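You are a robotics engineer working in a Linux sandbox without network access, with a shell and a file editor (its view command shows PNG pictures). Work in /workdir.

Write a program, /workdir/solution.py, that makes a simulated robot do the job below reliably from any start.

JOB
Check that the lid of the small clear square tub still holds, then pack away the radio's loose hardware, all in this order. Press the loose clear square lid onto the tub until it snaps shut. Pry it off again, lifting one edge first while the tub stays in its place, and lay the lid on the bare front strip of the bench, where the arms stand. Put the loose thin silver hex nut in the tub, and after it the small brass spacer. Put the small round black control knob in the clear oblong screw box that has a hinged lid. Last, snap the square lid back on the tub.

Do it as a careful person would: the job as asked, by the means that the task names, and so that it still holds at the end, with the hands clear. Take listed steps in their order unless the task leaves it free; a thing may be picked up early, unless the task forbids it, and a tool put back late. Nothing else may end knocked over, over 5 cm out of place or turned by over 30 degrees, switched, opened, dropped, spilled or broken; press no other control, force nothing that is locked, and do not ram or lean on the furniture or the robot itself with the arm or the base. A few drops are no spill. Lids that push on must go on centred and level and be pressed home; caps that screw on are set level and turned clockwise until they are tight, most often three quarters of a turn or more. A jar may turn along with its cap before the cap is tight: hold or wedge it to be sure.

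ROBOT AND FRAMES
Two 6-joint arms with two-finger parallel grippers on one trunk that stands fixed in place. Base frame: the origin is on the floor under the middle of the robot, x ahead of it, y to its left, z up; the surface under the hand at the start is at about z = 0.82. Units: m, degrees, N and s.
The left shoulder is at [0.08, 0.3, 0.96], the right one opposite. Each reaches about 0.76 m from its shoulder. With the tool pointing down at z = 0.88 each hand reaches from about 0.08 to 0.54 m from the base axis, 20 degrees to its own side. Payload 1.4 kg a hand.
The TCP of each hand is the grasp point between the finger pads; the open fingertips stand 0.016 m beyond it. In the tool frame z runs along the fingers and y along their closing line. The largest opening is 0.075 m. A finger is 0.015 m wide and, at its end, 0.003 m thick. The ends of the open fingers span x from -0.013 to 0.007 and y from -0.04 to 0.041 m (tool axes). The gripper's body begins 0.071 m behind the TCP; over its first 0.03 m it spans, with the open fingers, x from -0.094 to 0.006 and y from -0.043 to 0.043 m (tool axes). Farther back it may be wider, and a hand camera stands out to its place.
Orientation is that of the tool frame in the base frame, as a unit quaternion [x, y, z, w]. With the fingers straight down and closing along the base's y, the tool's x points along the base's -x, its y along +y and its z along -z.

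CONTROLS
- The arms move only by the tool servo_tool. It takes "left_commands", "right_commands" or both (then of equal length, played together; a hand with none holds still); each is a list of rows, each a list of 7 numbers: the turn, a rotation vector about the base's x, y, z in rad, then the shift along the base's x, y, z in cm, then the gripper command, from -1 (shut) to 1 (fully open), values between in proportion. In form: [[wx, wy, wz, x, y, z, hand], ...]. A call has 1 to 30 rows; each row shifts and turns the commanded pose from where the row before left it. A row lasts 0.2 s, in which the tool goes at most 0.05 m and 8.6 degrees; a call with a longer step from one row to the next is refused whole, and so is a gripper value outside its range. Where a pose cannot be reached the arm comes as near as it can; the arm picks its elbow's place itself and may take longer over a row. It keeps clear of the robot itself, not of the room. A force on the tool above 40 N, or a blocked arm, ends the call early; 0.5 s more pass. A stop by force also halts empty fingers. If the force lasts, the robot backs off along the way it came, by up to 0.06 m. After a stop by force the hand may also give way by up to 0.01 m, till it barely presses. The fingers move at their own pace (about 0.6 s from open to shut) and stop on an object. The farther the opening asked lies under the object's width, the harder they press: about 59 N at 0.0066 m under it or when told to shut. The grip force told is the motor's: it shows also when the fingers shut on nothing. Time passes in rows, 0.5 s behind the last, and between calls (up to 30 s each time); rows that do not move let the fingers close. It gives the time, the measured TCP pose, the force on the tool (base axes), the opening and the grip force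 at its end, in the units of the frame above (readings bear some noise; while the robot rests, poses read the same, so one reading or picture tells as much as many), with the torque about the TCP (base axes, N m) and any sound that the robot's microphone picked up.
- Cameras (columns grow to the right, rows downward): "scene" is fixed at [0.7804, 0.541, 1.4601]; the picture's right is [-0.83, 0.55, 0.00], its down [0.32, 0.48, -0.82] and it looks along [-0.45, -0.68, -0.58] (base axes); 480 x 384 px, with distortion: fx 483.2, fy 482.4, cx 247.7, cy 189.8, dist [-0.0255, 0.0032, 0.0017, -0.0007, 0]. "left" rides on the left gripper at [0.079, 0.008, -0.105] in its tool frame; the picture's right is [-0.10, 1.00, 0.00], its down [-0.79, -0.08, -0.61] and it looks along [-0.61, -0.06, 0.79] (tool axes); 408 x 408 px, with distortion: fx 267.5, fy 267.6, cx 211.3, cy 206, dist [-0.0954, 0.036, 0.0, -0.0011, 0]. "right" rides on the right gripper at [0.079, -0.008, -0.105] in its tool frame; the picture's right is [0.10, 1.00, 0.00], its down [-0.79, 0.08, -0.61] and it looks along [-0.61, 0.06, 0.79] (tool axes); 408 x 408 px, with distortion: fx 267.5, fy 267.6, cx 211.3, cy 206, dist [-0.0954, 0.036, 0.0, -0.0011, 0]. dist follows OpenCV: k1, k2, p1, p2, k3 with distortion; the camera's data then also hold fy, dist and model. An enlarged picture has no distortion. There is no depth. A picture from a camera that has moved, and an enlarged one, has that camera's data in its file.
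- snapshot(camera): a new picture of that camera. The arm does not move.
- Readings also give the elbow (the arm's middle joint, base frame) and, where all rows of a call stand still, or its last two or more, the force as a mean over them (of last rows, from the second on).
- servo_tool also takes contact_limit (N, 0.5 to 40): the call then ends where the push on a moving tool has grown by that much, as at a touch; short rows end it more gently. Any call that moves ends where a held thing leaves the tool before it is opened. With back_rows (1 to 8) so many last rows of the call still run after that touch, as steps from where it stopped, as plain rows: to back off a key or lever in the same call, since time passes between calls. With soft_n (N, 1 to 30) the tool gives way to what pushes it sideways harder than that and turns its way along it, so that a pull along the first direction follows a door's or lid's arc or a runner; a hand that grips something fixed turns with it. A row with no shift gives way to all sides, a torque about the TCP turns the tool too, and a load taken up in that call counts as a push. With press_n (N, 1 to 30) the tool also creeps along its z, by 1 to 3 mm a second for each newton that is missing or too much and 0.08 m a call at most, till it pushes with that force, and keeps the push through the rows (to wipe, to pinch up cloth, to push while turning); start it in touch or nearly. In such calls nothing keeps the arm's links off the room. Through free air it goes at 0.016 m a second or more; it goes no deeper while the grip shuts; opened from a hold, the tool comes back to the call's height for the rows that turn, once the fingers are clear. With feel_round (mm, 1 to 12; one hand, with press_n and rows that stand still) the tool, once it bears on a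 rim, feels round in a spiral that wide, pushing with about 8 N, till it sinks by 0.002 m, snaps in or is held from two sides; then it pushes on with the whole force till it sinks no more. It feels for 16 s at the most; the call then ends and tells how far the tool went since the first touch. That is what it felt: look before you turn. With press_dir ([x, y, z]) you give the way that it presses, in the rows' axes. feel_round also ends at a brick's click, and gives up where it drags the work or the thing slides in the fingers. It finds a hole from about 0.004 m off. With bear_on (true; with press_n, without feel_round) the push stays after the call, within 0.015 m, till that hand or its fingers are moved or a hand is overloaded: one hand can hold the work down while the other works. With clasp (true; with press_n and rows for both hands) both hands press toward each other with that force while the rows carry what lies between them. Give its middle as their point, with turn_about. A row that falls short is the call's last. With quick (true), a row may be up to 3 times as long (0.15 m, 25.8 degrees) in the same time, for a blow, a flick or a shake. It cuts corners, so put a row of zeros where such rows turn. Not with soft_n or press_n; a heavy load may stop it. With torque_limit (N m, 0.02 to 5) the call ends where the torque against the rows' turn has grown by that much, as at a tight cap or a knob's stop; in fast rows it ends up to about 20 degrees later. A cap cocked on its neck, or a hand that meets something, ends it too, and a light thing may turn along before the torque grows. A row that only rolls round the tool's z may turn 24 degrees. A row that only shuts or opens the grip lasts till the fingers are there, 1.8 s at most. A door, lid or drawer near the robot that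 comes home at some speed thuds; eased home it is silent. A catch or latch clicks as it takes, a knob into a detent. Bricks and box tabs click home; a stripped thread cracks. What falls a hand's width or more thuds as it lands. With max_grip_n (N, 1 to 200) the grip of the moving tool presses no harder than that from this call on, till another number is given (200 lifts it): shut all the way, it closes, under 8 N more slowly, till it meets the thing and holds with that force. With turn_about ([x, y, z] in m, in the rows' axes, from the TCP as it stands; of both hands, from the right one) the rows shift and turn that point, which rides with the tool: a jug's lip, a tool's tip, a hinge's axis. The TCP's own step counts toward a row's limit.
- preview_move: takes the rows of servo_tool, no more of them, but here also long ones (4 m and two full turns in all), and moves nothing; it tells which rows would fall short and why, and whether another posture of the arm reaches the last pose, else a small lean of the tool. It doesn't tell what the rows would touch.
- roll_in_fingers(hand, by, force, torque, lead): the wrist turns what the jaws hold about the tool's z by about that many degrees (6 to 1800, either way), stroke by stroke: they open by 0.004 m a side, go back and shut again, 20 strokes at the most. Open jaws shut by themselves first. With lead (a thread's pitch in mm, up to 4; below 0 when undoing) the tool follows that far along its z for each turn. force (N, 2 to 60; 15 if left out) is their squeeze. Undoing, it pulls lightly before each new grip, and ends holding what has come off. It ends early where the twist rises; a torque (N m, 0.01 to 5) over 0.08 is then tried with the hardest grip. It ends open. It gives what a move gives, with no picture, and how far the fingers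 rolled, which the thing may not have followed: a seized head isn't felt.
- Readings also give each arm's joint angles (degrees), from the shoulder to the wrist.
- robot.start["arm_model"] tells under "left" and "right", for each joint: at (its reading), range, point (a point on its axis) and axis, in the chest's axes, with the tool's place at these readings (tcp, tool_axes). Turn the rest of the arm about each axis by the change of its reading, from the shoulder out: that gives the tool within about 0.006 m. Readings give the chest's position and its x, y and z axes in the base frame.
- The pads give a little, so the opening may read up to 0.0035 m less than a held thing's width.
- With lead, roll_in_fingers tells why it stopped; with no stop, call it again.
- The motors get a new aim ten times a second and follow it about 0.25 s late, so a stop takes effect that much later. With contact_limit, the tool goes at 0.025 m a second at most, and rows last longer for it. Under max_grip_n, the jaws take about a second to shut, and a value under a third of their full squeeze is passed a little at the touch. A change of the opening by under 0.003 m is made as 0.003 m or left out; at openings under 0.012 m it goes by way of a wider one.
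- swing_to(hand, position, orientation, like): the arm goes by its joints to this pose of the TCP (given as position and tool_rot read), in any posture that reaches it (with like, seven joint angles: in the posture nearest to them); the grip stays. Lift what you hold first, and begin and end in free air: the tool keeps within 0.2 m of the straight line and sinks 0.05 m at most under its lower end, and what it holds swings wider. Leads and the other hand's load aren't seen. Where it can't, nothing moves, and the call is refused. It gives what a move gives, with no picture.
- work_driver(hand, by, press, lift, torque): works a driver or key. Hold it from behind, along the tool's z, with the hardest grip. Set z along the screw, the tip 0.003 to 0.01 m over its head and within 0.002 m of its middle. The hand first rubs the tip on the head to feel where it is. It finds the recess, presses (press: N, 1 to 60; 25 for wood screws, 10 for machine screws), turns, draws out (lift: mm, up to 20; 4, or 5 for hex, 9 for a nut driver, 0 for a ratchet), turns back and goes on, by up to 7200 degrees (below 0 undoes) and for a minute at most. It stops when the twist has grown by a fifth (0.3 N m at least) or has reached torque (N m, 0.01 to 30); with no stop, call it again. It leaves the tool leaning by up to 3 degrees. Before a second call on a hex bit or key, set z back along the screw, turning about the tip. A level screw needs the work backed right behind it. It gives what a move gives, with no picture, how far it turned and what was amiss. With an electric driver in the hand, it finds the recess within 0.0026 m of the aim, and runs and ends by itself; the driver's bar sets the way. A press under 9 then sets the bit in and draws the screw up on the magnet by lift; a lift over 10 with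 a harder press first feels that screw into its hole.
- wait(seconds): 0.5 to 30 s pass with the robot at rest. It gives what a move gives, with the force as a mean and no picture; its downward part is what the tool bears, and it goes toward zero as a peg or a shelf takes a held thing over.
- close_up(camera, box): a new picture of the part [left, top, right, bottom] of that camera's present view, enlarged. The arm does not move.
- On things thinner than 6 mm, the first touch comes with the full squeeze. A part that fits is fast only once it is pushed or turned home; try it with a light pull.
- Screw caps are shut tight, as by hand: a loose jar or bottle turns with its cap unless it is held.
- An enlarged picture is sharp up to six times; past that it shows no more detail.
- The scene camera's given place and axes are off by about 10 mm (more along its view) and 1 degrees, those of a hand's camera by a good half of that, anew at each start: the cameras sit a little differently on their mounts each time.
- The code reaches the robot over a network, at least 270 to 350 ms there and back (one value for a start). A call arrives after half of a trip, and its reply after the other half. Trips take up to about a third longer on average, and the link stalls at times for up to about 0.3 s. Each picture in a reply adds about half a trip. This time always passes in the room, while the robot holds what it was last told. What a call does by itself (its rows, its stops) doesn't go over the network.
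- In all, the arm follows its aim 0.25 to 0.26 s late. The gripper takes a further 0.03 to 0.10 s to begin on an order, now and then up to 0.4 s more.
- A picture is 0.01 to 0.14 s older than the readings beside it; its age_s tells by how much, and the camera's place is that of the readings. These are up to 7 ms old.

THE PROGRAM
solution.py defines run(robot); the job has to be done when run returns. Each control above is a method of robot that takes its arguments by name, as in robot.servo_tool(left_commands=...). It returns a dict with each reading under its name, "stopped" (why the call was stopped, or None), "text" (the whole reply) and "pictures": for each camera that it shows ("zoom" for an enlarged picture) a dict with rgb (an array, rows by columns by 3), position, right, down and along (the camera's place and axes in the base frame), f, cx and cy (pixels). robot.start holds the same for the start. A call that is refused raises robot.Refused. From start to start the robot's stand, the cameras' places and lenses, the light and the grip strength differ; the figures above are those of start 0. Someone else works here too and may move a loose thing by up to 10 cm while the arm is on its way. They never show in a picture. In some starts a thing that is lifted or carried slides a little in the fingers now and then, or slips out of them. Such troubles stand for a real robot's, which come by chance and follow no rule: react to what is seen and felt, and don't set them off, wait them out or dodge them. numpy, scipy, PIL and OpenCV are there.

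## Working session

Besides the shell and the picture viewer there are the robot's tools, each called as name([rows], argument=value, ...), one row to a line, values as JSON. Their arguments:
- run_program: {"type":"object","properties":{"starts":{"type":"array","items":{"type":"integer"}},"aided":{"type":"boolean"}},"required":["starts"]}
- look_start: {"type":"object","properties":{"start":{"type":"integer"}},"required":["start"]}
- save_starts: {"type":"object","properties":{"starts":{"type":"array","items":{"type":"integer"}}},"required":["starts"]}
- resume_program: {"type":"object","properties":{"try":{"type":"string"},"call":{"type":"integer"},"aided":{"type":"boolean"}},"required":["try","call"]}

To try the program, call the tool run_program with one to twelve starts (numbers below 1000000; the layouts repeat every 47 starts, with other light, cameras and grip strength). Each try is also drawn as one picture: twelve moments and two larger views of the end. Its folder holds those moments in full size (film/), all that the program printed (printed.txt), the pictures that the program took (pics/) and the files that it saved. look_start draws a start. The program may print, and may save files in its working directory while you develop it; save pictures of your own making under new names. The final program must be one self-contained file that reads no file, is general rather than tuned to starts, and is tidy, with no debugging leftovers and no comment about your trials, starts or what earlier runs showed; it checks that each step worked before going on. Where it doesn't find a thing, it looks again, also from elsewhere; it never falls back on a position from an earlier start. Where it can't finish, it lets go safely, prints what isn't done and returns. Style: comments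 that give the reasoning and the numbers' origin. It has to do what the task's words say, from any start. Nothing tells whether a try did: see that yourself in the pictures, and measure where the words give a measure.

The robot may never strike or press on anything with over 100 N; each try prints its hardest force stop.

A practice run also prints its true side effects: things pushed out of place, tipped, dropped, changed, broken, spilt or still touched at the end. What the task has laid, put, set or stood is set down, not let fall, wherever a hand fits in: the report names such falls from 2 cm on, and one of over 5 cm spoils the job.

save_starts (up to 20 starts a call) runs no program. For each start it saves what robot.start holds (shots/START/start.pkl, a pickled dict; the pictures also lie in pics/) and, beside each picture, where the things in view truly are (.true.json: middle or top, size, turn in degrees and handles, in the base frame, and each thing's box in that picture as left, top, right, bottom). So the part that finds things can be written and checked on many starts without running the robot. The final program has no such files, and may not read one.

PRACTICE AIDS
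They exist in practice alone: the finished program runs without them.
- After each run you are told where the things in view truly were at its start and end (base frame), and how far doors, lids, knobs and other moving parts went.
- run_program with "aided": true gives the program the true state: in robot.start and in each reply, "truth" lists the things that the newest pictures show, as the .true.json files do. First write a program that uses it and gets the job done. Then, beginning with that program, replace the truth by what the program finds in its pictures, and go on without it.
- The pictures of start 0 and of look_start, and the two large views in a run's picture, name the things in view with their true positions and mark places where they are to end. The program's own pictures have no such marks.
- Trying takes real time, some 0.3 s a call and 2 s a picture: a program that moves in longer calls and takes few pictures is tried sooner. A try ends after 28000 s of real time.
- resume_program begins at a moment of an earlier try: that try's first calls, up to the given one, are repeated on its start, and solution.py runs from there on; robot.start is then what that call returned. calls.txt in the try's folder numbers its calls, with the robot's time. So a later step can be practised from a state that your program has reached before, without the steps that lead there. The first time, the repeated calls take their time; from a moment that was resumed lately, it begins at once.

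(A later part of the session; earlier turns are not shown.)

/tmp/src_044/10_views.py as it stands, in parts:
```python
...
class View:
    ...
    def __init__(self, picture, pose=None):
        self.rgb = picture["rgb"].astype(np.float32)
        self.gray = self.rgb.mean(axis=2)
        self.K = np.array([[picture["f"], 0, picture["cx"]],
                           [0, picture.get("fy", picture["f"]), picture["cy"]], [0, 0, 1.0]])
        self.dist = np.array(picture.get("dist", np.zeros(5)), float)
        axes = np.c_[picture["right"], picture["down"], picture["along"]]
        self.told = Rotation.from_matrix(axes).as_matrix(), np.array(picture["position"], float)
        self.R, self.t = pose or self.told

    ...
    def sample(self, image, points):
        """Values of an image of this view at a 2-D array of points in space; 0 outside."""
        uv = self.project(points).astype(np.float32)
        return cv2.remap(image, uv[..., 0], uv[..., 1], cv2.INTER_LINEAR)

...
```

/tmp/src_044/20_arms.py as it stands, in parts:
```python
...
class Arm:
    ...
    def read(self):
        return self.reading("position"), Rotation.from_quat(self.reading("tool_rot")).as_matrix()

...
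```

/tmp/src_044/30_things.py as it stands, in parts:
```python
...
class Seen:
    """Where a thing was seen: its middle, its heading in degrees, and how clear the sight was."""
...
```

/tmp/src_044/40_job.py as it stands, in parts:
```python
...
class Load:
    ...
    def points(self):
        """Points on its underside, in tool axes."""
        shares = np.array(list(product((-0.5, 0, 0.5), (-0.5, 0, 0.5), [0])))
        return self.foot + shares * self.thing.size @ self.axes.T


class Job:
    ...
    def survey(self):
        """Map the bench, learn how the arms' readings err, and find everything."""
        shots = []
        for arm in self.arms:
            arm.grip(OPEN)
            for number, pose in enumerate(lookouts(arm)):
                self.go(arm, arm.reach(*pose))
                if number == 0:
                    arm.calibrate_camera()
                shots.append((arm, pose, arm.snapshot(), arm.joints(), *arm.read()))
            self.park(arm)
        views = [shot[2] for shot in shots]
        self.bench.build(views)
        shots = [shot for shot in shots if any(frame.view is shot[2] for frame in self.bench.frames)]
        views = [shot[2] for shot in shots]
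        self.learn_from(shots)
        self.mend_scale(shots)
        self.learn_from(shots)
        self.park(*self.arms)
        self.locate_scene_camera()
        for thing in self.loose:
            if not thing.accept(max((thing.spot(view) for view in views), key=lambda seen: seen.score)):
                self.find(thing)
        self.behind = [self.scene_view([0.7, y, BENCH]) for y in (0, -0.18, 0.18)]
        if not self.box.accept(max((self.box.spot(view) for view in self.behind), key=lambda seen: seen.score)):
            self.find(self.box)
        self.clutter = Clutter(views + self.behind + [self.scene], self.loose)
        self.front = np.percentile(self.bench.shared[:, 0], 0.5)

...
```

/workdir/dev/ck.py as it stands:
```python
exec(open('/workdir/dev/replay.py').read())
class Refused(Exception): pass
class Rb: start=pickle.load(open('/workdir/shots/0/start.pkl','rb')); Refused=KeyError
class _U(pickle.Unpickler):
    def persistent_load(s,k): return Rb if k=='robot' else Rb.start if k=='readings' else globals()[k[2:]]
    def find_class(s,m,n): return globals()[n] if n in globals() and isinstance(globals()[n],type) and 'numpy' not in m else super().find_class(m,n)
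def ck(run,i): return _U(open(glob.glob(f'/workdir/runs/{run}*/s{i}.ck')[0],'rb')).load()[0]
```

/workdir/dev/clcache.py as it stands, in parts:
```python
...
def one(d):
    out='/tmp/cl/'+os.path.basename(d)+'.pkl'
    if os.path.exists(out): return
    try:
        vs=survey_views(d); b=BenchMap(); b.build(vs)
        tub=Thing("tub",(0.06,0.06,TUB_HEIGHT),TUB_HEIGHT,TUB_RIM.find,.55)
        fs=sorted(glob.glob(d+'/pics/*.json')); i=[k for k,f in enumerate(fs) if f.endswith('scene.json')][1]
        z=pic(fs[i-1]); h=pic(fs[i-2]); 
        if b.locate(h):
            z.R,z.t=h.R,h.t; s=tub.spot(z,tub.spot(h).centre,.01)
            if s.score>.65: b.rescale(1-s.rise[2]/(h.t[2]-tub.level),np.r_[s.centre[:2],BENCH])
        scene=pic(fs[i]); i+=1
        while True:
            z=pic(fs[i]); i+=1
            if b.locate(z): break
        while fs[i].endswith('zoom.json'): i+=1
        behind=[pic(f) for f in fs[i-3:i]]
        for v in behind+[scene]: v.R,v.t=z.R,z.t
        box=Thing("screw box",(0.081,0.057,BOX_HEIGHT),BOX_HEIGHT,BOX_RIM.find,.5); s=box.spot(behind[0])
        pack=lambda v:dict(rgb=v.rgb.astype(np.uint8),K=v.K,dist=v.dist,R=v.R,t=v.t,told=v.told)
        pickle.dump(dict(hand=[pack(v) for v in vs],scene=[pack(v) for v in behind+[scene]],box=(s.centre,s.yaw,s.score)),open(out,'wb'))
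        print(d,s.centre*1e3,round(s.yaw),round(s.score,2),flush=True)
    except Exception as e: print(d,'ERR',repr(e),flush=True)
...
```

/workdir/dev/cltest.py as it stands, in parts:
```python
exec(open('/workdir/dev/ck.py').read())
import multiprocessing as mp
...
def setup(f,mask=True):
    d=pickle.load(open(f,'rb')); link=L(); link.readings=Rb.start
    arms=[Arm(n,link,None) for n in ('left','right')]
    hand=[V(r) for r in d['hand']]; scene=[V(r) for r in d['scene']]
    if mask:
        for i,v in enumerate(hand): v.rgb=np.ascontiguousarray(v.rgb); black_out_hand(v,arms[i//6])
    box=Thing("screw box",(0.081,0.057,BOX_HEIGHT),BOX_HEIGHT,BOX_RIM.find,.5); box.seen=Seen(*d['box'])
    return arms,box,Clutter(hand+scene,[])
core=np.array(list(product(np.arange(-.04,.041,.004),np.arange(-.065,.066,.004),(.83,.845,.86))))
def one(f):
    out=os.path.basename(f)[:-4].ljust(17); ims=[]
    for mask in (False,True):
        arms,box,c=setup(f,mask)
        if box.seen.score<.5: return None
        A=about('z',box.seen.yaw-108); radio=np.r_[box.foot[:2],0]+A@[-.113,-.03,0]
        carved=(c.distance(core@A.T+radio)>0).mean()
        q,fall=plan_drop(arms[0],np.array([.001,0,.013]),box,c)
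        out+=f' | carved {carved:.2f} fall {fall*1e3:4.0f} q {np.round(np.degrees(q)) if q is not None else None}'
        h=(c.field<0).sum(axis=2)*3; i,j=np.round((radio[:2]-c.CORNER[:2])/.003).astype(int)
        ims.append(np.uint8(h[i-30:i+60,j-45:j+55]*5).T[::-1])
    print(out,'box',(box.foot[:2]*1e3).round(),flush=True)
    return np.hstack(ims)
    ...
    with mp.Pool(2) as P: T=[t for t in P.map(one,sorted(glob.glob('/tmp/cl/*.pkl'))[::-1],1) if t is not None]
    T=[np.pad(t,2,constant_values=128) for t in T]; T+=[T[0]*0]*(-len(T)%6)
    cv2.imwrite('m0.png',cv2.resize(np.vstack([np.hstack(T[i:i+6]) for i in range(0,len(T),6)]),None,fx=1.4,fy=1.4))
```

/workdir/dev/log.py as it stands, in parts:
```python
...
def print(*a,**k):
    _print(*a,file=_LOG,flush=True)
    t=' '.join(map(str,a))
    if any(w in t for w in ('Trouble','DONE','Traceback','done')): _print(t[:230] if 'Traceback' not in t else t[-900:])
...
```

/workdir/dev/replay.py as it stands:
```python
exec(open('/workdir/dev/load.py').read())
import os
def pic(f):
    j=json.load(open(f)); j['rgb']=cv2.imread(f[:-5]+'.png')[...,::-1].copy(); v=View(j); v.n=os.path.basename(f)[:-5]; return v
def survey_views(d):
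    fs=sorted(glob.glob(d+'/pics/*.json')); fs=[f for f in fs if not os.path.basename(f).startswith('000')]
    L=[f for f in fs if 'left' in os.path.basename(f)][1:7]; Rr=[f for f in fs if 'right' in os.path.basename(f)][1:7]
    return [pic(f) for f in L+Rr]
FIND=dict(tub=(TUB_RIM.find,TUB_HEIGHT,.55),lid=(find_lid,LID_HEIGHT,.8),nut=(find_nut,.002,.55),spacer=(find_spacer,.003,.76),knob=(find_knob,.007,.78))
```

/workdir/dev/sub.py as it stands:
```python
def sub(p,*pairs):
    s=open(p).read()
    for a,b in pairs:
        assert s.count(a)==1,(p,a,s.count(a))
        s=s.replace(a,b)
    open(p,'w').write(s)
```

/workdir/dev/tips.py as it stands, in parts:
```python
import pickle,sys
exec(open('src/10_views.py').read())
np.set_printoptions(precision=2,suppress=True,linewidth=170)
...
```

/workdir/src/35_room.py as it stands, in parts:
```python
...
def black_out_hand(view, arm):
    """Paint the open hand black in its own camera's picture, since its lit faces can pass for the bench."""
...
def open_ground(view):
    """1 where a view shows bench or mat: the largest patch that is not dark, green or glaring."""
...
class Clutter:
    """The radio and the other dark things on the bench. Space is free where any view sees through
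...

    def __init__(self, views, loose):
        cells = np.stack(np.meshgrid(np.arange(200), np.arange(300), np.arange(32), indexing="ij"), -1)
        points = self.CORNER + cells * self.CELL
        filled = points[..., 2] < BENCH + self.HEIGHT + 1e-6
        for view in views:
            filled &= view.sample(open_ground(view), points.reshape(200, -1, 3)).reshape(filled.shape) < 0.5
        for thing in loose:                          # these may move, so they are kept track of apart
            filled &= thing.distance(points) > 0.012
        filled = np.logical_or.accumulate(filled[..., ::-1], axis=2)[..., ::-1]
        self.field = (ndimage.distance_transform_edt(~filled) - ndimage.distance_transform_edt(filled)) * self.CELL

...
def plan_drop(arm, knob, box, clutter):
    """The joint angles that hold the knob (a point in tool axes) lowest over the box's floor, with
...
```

View /workdir/m0.png

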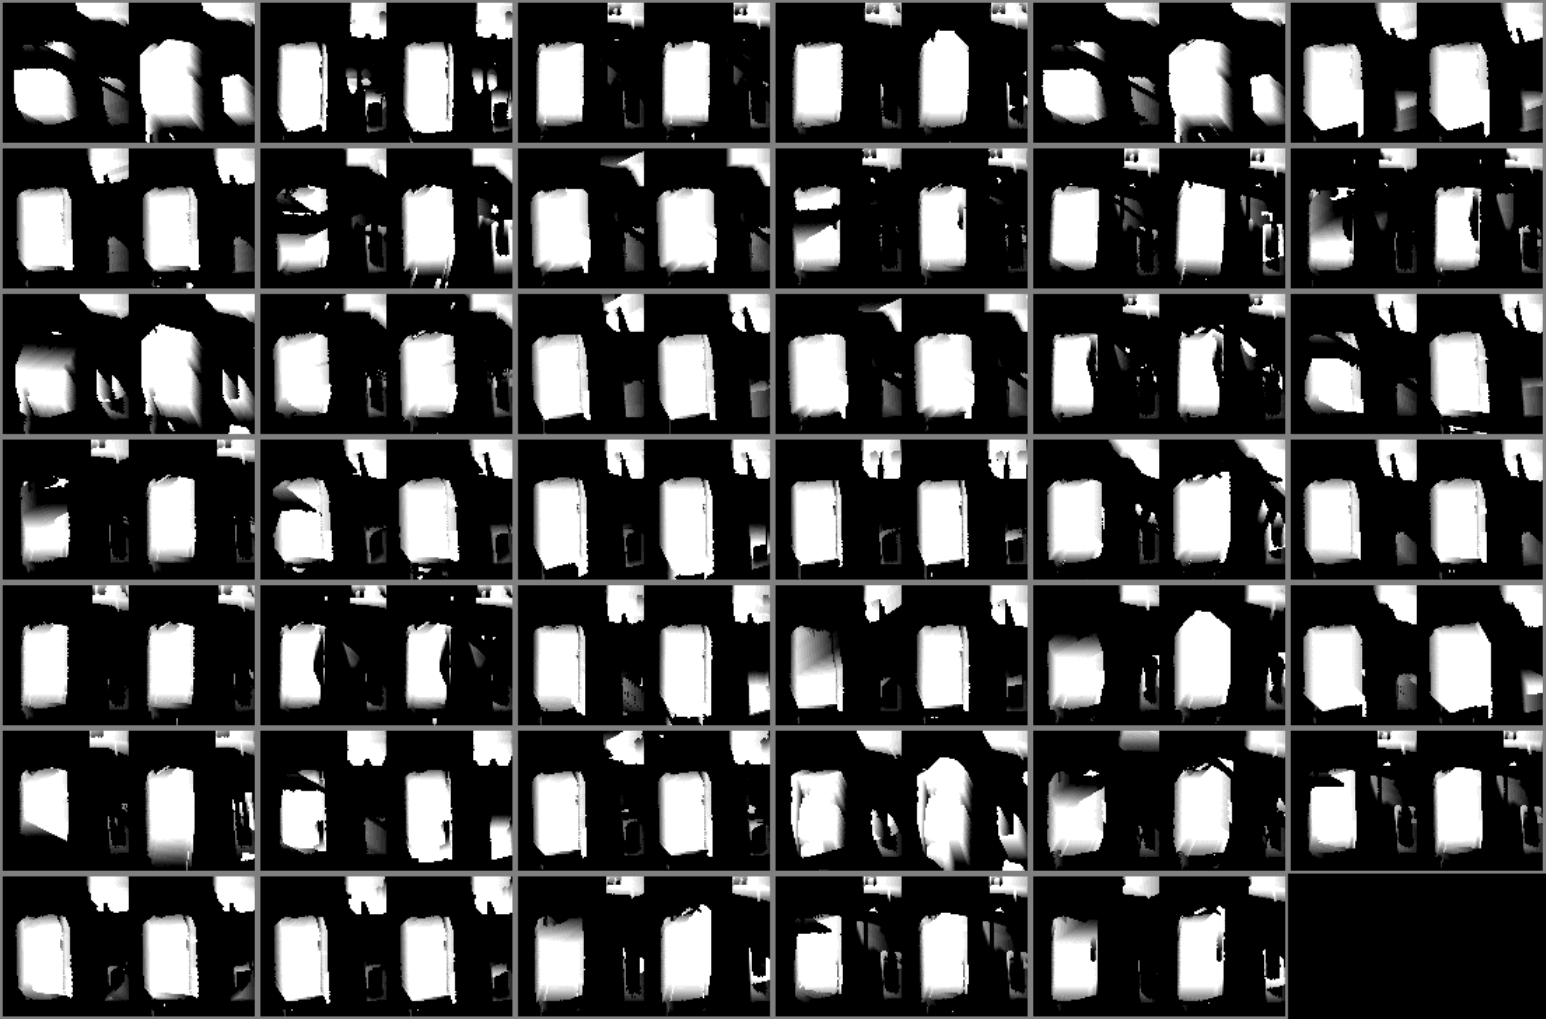

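```bash
cd /workdir && cat > /tmp/t.py <<'E'
exec(open('/workdir/dev/cltest.py').read().split('def one')[0])
T=[]
for n in ('043_start309','041_start33333','039_start32','036_start23','033_start10','043_start316'):
    d=pickle.load(open(f'/tmp/cl/{n}.pkl','rb')); v=V(d['scene'][0]); g=open_ground(v)
    im=np.clip(v.rgb*1.2,0,255); im[g>0]=im[g>0]*.75+np.array([255,0,0])*.25; T.append(cv2.resize(np.uint8(im)[...,::-1],(500,400)))
cv2.imwrite('m0.png',np.vstack([np.hstack(T[:3]),np.hstack(T[3:])]))
E
python3 /tmp/t.py
cat > /tmp/t2.py <<'E'
exec(open('/workdir/dev/ck.py').read())
Seen.tilt=np.eye(3)
for run in ('046','039_start28','036_start13','036_start23','033_start18','031_start8','028_start3'):
  try:
    job=ck(run,5); d=glob.glob(f'runs/{run}*')[0]
    fs=sorted(glob.glob(d+'/pics/*.json'))[3:40]; P=[pic(f) for f in fs]
    vs=[]
    for w in [f.view for f in job.bench.frames]+job.behind+[job.scene]:
        v=min(P,key=lambda v:np.linalg.norm(w.told[1]-v.told[1])+abs(w.K-v.K).sum()); v.R,v.t=w.R,w.t; v.rgb=np.ascontiguousarray(v.rgb)
        if 'left' in v.n or 'right' in v.n: black_out_hand(v,job.arms['right' in v.n])
        vs.append(v)
    c=Clutter(vs,[]); arm=job.arms[0]
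    print(run,job.box.foot*1e3,[(np.degrees(q).round().tolist(),round(f*1e3)) for q,f in (plan_drop(arm,np.array([.001,0,.013]),job.box,k) for k in (job.clutter,c))],flush=True)
  except Exception as e: print(run,repr(e))
E
python3 /tmp/t2.py
```

```text
046 [777.92  -7.3  820.  ] [([21.0, 78.0, 30.0, 3.0, 91.0, 39.0], 38), ([23.0, 77.0, 30.0, 3.0, 83.0, -34.0], 42)]
039_start28 [773.7 -12.7 820. ] [([22.0, 77.0, 31.0, 2.0, 75.0, -44.0], 41), ([22.0, 78.0, 30.0, 3.0, 74.0, -45.0], 41)]
036_start13 [781.79  -3.73 820.  ] [([21.0, 77.0, 30.0, 4.0, 92.0, 43.0], 33), ([21.0, 76.0, 30.0, 3.0, 75.0, -33.0], 40)]
036_start23 [780.78  -9.88 820.  ] [([22.0, 77.0, 30.0, 3.0, 77.0, -42.0], 40), ([22.0, 77.0, 30.0, 3.0, 78.0, -41.0], 40)]
033_start18 [769.03 -13.05 820.  ] [([22.0, 77.0, 30.0, 4.0, 97.0, 45.0], 34), ([21.0, 77.0, 30.0, 1.0, 75.0, -37.0], 41)]
031_start8 AttributeError("'Job' object has no attribute 'behind'")
028_start3 AttributeError("'Job' object has no attribute 'behind'")
```

View /workdir/m0.png

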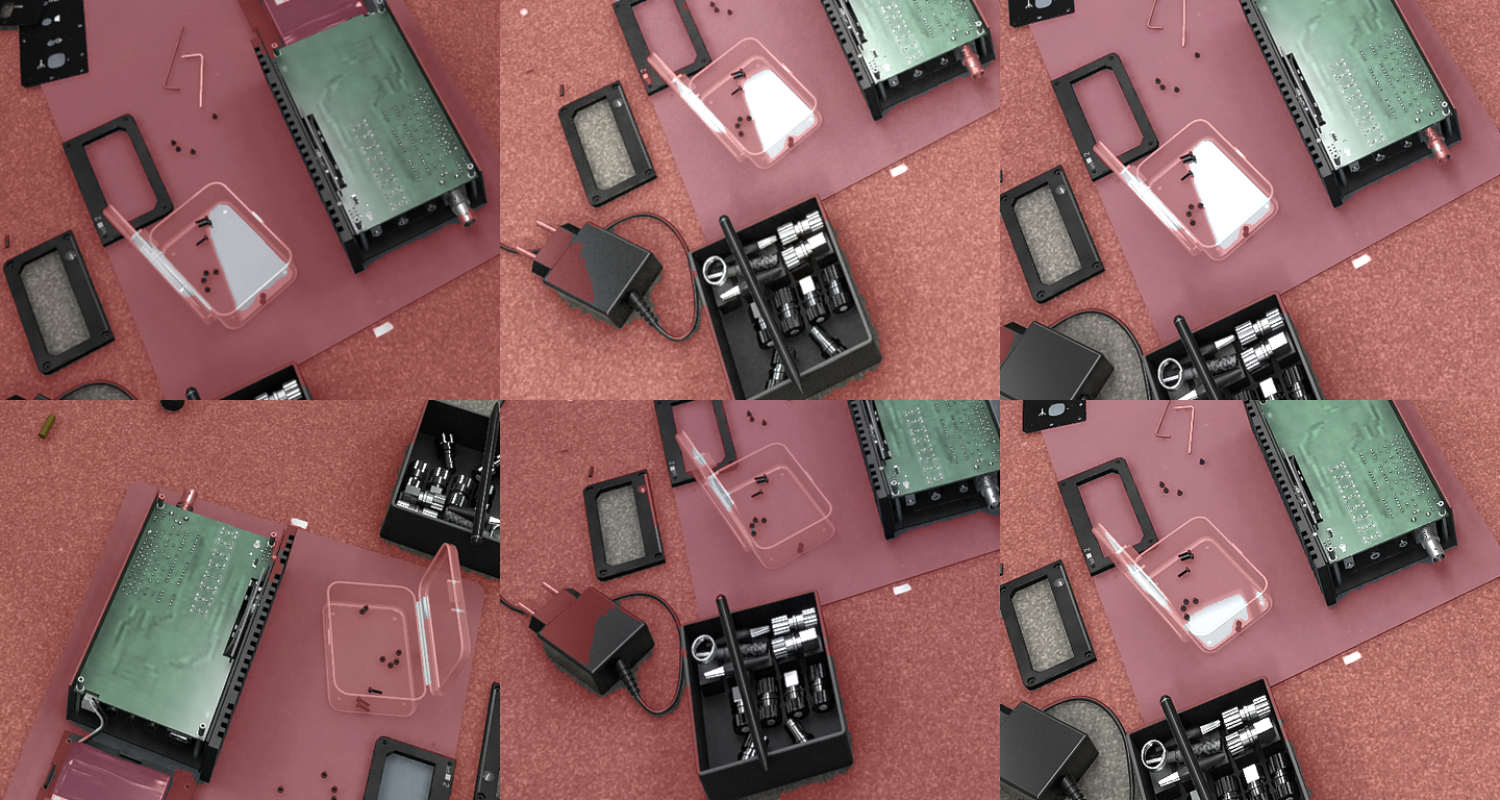

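```bash
cd /workdir && python3 - <<'E'
exec(open('/workdir/dev/sub.py').read())
sub('src/35_room.py',
('''    def __init__(self, views, loose):
''','''    def __init__(self, views, close_ups, scene, loose):
        def shows(view, mask):
            return view.sample(mask, points.reshape(200, -1, 3)).reshape(filled.shape) > 0.5

'''),
('''        for view in views:
            filled &= view.sample(open_ground(view), points.reshape(200, -1, 3)).reshape(filled.shape) < 0.5
''','''        # In the coarse scene picture, glare can join the radio's board to the mat: its close-ups overrule it.
        covered = np.any([shows(view, np.ones_like(view.gray)) for view in close_ups], axis=0)
        filled &= covered | ~shows(scene, open_ground(scene))
        for view in views + close_ups:
            filled &= ~shows(view, open_ground(view))
'''))
sub('src/10_views.py',('''picture["rgb"].astype(np.float32)''','''picture["rgb"].astype(np.float32, order="C")'''))
sub('src/40_job.py',('''        self.clutter = Clutter(views + self.behind + [self.scene], self.loose)
''','''        for arm, _, view, *_ in shots:
            black_out_hand(view, arm)
        self.clutter = Clutter(views, self.behind, self.scene, self.loose)
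'''))
sub('dev/cltest.py',('Clutter(hand+scene,[])','Clutter(hand,scene[:3],scene[3],[])'),('for mask in (False,True)','for mask in (True,)'),('-len(T)%6','-len(T)%11'),('T[i:i+6]) for i in range(0,len(T),6)','T[i:i+11]) for i in range(0,len(T),11)'))
E
export OMP_NUM_THREADS=1 OPENBLAS_NUM_THREADS=1; time timeout 500 python3 dev/cltest.py | awk '{printf "%s %s %s | ", $1,$4,$6; if(NR%4==0) print ""}'
```

```text
046_start577215 0.00 42 | 044_start866025 0.03 41 | 044_start61803 0.00 21 | 044_start5807 0.00 28 | 
044_start577215 0.00 42 | 044_start27182 0.00 28 | 044_start141421 0.01 24 | 044_start14142 0.00 21 | 
043_start72006 0.00 16 | 043_start316 0.00 24 | 043_start315 0.00 47 | 043_start309 0.00 20 | 
043_start303 0.00 36 | 043_start301 0.00 22 | 041_start90210 0.01 15 | 041_start72006 0.00 16 | 
041_start33333 0.00 15 | 041_start20417 0.00 19 | 041_start123456 0.00 23 | 040_start1006 0.00 21 | 
040_start1005 0.02 42 | 040_start1004 0.03 17 | 040_start1002 0.00 16 | 040_start1001 0.01 24 | 
039_start34 0.00 23 | 039_start32 0.00 22 | 038_start28 0.02 43 | 038_start27 0.02 18 | 
038_start26 0.00 27 | 038_start25 0.00 17 | 036_start29 0.00 22 | 036_start23 0.00 46 | 
036_start22 0.02 16 | 036_start21 0.02 36 | 036_start20 0.00 15 | 036_start13 0.00 45 | 
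033_start19 0.01 24 | 033_start17 0.02 15 | 033_start15 0.00 15 | 033_start13 0.01 44 | 
033_start10 0.00 16 | 
real	2m43.348s
user	5m2.357s
sys	0m17.223s
```

View /workdir/m0.png

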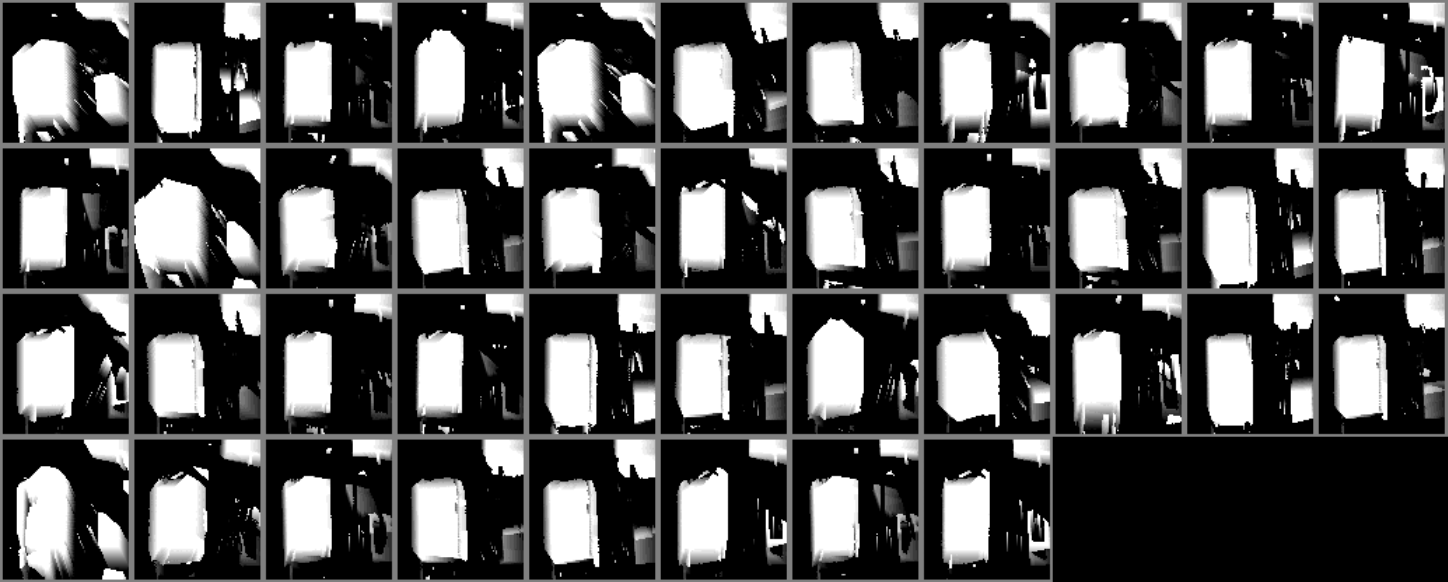

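```bash
cd /workdir && cat > /tmp/t.py <<'E'
exec(open('/workdir/dev/cltest.py').read().split('def one')[0])
T=[]
for n in ('043_start303','046_start577215','036_start21'):
  d=pickle.load(open(f'/tmp/cl/{n}.pkl','rb')); print(d['scene'][0]['t'])
  for k in (0,1,3):
    v=V(d['scene'][k]); g=open_ground(v)
    im=np.clip(v.rgb*1.2,0,255); im[g>0]=im[g>0]*.75+np.array([255,0,0])*.25; T.append(cv2.resize(np.uint8(im)[...,::-1],(450,360)))
cv2.imwrite('m0.png',np.vstack([np.hstack(T[:3]),np.hstack(T[3:6]),np.hstack(T[6:])]))
E
python3 /tmp/t.py
```

```text
[0.28 0.5  1.63]
[0.27 0.44 1.67]
[0.4  0.54 1.61]
```

View /workdir/m0.png

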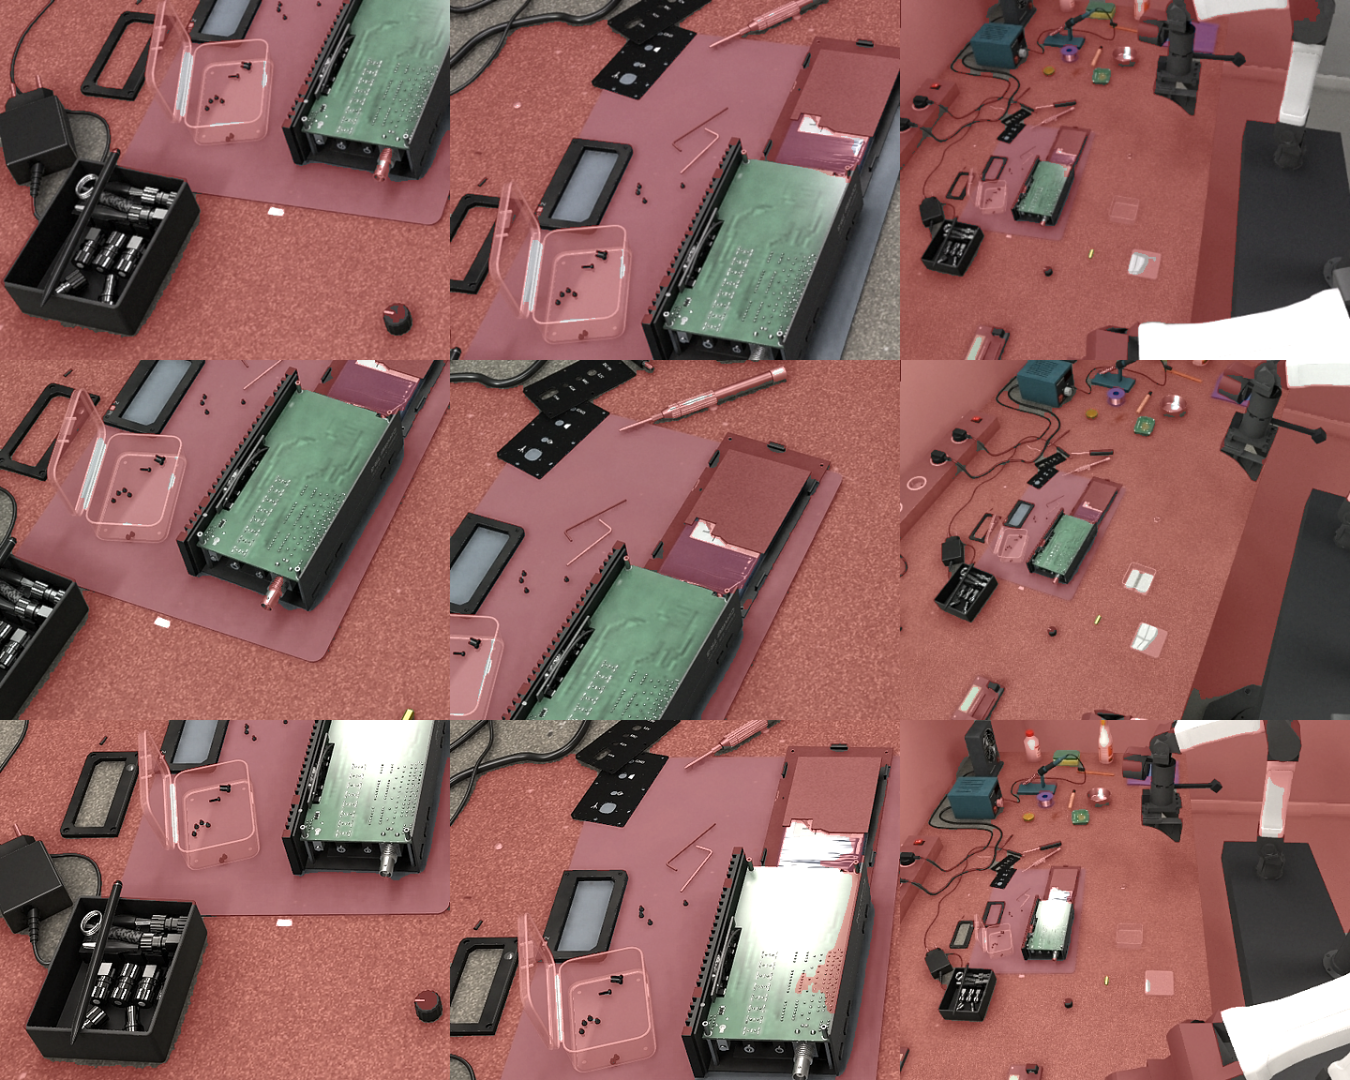

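```bash
cd /workdir && python3 - <<'E'
exec(open('/workdir/dev/sub.py').read())
sub('src/35_room.py',
('''        filled = np.logical_or.accumulate(''','''        filled = ndimage.binary_opening(filled, np.ones((3, 3, 1)))      # a screw or a glint leaves a thin ray
        filled = np.logical_or.accumulate('''))
E
export OMP_NUM_THREADS=1 OPENBLAS_NUM_THREADS=1; time timeout 500 python3 dev/cltest.py | awk '{printf "%s %s %s | ", $1,$4,$6; if(NR%4==0) print ""}'; sed -n 268,304p src/40_job.py
```

```text
046_start577215 0.00 42 | 044_start866025 0.04 37 | 044_start5807 0.00 28 | 044_start61803 0.00 22 | 
044_start577215 0.00 42 | 044_start27182 0.00 28 | 044_start141421 0.01 24 | 044_start14142 0.00 21 | 
043_start72006 0.00 16 | 043_start316 0.00 23 | 043_start315 0.00 47 | 043_start309 0.00 19 | 
043_start303 0.00 32 | 043_start301 0.00 21 | 041_start90210 0.02 15 | 041_start72006 0.00 16 | 
041_start33333 0.00 15 | 041_start20417 0.01 19 | 041_start123456 0.00 23 | 040_start1006 0.01 22 | 
040_start1005 0.02 37 | 040_start1004 0.03 18 | 040_start1002 0.00 15 | 040_start1001 0.02 23 | 
039_start34 0.00 23 | 039_start32 0.00 23 | 038_start28 0.03 39 | 038_start27 0.02 19 | 
038_start26 0.00 27 | 038_start25 0.00 16 | 036_start29 0.00 20 | 036_start23 0.01 46 | 
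036_start21 0.02 36 | 036_start22 0.03 16 | 036_start20 0.00 15 | 036_start13 0.00 46 | 
033_start19 0.02 24 | 033_start17 0.02 15 | 033_start15 0.00 15 | 033_start13 0.01 44 | 
033_start10 0.00 16 |         return max(options, key=lambda option: option[0])[1:]

    def pick(self, thing, leans, goals, above=-0.005, force=20):
        """Take a thing from the bench with the fingertips this far above it. A command below the bench
        presses them on it with 2 N or so, which a flat thing needs. Returns the arm."""
        for number in range(TRIES):
            arm, angle, lean, width = self.choose_grip(thing, leans, goals)
            yaw = thing.seen.yaw + angle
            arm.grip(OPEN)
            R = tool_axes(yaw, min(lean, 30))        # leaning more, the camera would look along the bench
            self.travel(arm, arm.reach_towards(hover(thing.foot, R), R))
            # What the hand's camera cannot make out is at last taken where the scene camera shows it.
            if number == TRIES - 1 or self.still_there(arm, thing):
                break
        if thing is not self.lid and self.tub.holds(thing.foot):
            raise Failed(f"the {thing.name} lies in the tub")
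        R = thing.seen.tilt @ tool_axes(nearest_angle(thing.seen.yaw + angle, yaw, 360 / len(thing.grips)), lean)
        arm.grip(min(width + 0.014, OPEN))
        near = pinch(thing.foot + UP * max(above, 0.004), R)
        self.travel(arm, arm.reach(near + UP * 0.02, R))
        arm.move(near, R, pace=0.006)
        arm.settle(near, R, flat=0.001, degrees=0.7)
        if np.linalg.norm(arm.miss(near, R)[:3]) > 0.004:
            raise Failed(f"something keeps the fingers from the {thing.name}")
        if above < 0:
            arm.move(pinch(thing.foot + UP * above, R), R, pace=0.003, once=True)
        arm.grip(0.0, max_grip_n=force)
        if not width - 0.0035 < arm.gap() < width + 0.004:
            raise Failed(f"the fingers have not caught the {thing.name}")
        arm.load = Load(thing, arm, thing.foot, thing.seen.axes())
        arm.load.foot[1] = 0                         # the closing fingers centre it
        return arm

    def lay_down(self, arm):
        """Lay what a hand holds on a free place of the bench's bare front strip."""
        load, (here, axes) = arm.load, arm.pose()
        yaw, options = heading(axes @ load.axes[:, 0]), []
real	2m53.603s
user	5m16.214s
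sys	0m18.811s
```

View /workdir/m0.png

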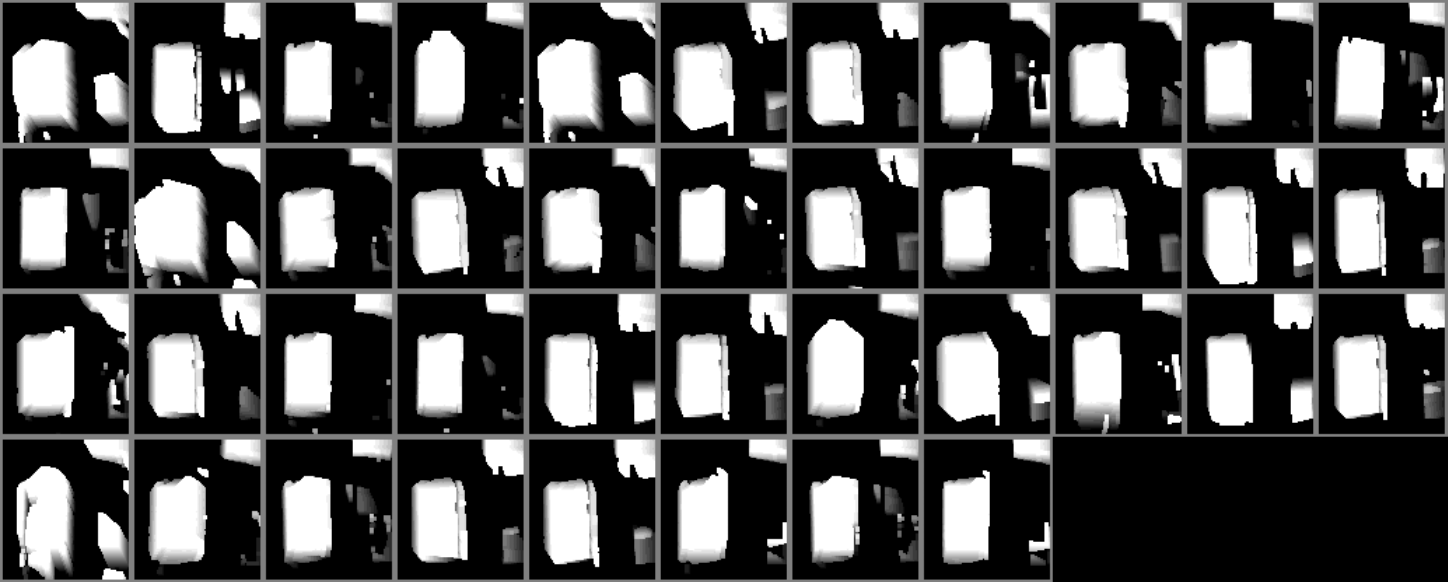

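```bash
cd /workdir && python3 - <<'E'
exec(open('/workdir/dev/sub.py').read())
sub('src/35_room.py',
('''        filled = ndimage.binary_opening(filled, np.ones((3, 3, 1)))      # a screw or a glint leaves a thin ray
''','''        # A screw or a glint leaves a thin ray behind; only what is joined to something thick counts.
        filled = ndimage.binary_propagation(ndimage.binary_opening(filled, np.ones((3, 3, 1))), mask=filled)
'''))
E
export OMP_NUM_THREADS=1 OPENBLAS_NUM_THREADS=1; time timeout 500 python3 dev/cltest.py | awk '{printf "%s %s %s | ", $1,$4,$6; if(NR%4==0) print ""}'
```

```text
044_start866025 0.03 41 | 046_start577215 0.00 42 | 044_start61803 0.00 23 | 044_start5807 0.00 28 | 
044_start577215 0.00 42 | 044_start27182 0.00 28 | 044_start141421 0.01 24 | 044_start14142 0.00 21 | 
043_start72006 0.00 16 | 043_start316 0.00 23 | 043_start315 0.00 47 | 043_start309 0.00 20 | 
043_start303 0.00 37 | 043_start301 0.00 21 | 041_start90210 0.01 15 | 041_start72006 0.00 16 | 
041_start33333 0.00 15 | 041_start20417 0.00 19 | 041_start123456 0.00 23 | 040_start1006 0.00 21 | 
040_start1005 0.02 43 | 040_start1004 0.03 17 | 040_start1002 0.00 15 | 040_start1001 0.01 24 | 
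039_start34 0.00 23 | 039_start32 0.00 23 | 038_start28 0.02 45 | 038_start27 0.02 18 | 
038_start26 0.00 27 | 038_start25 0.00 16 | 036_start29 0.00 19 | 036_start23 0.00 46 | 
036_start22 0.02 16 | 036_start21 0.02 36 | 036_start20 0.00 15 | 036_start13 0.00 45 | 
033_start19 0.01 25 | 033_start17 0.02 15 | 033_start15 0.00 15 | 033_start13 0.01 44 | 
033_start10 0.00 16 | 
real	2m39.913s
user	4m57.232s
sys	0m17.139s
```

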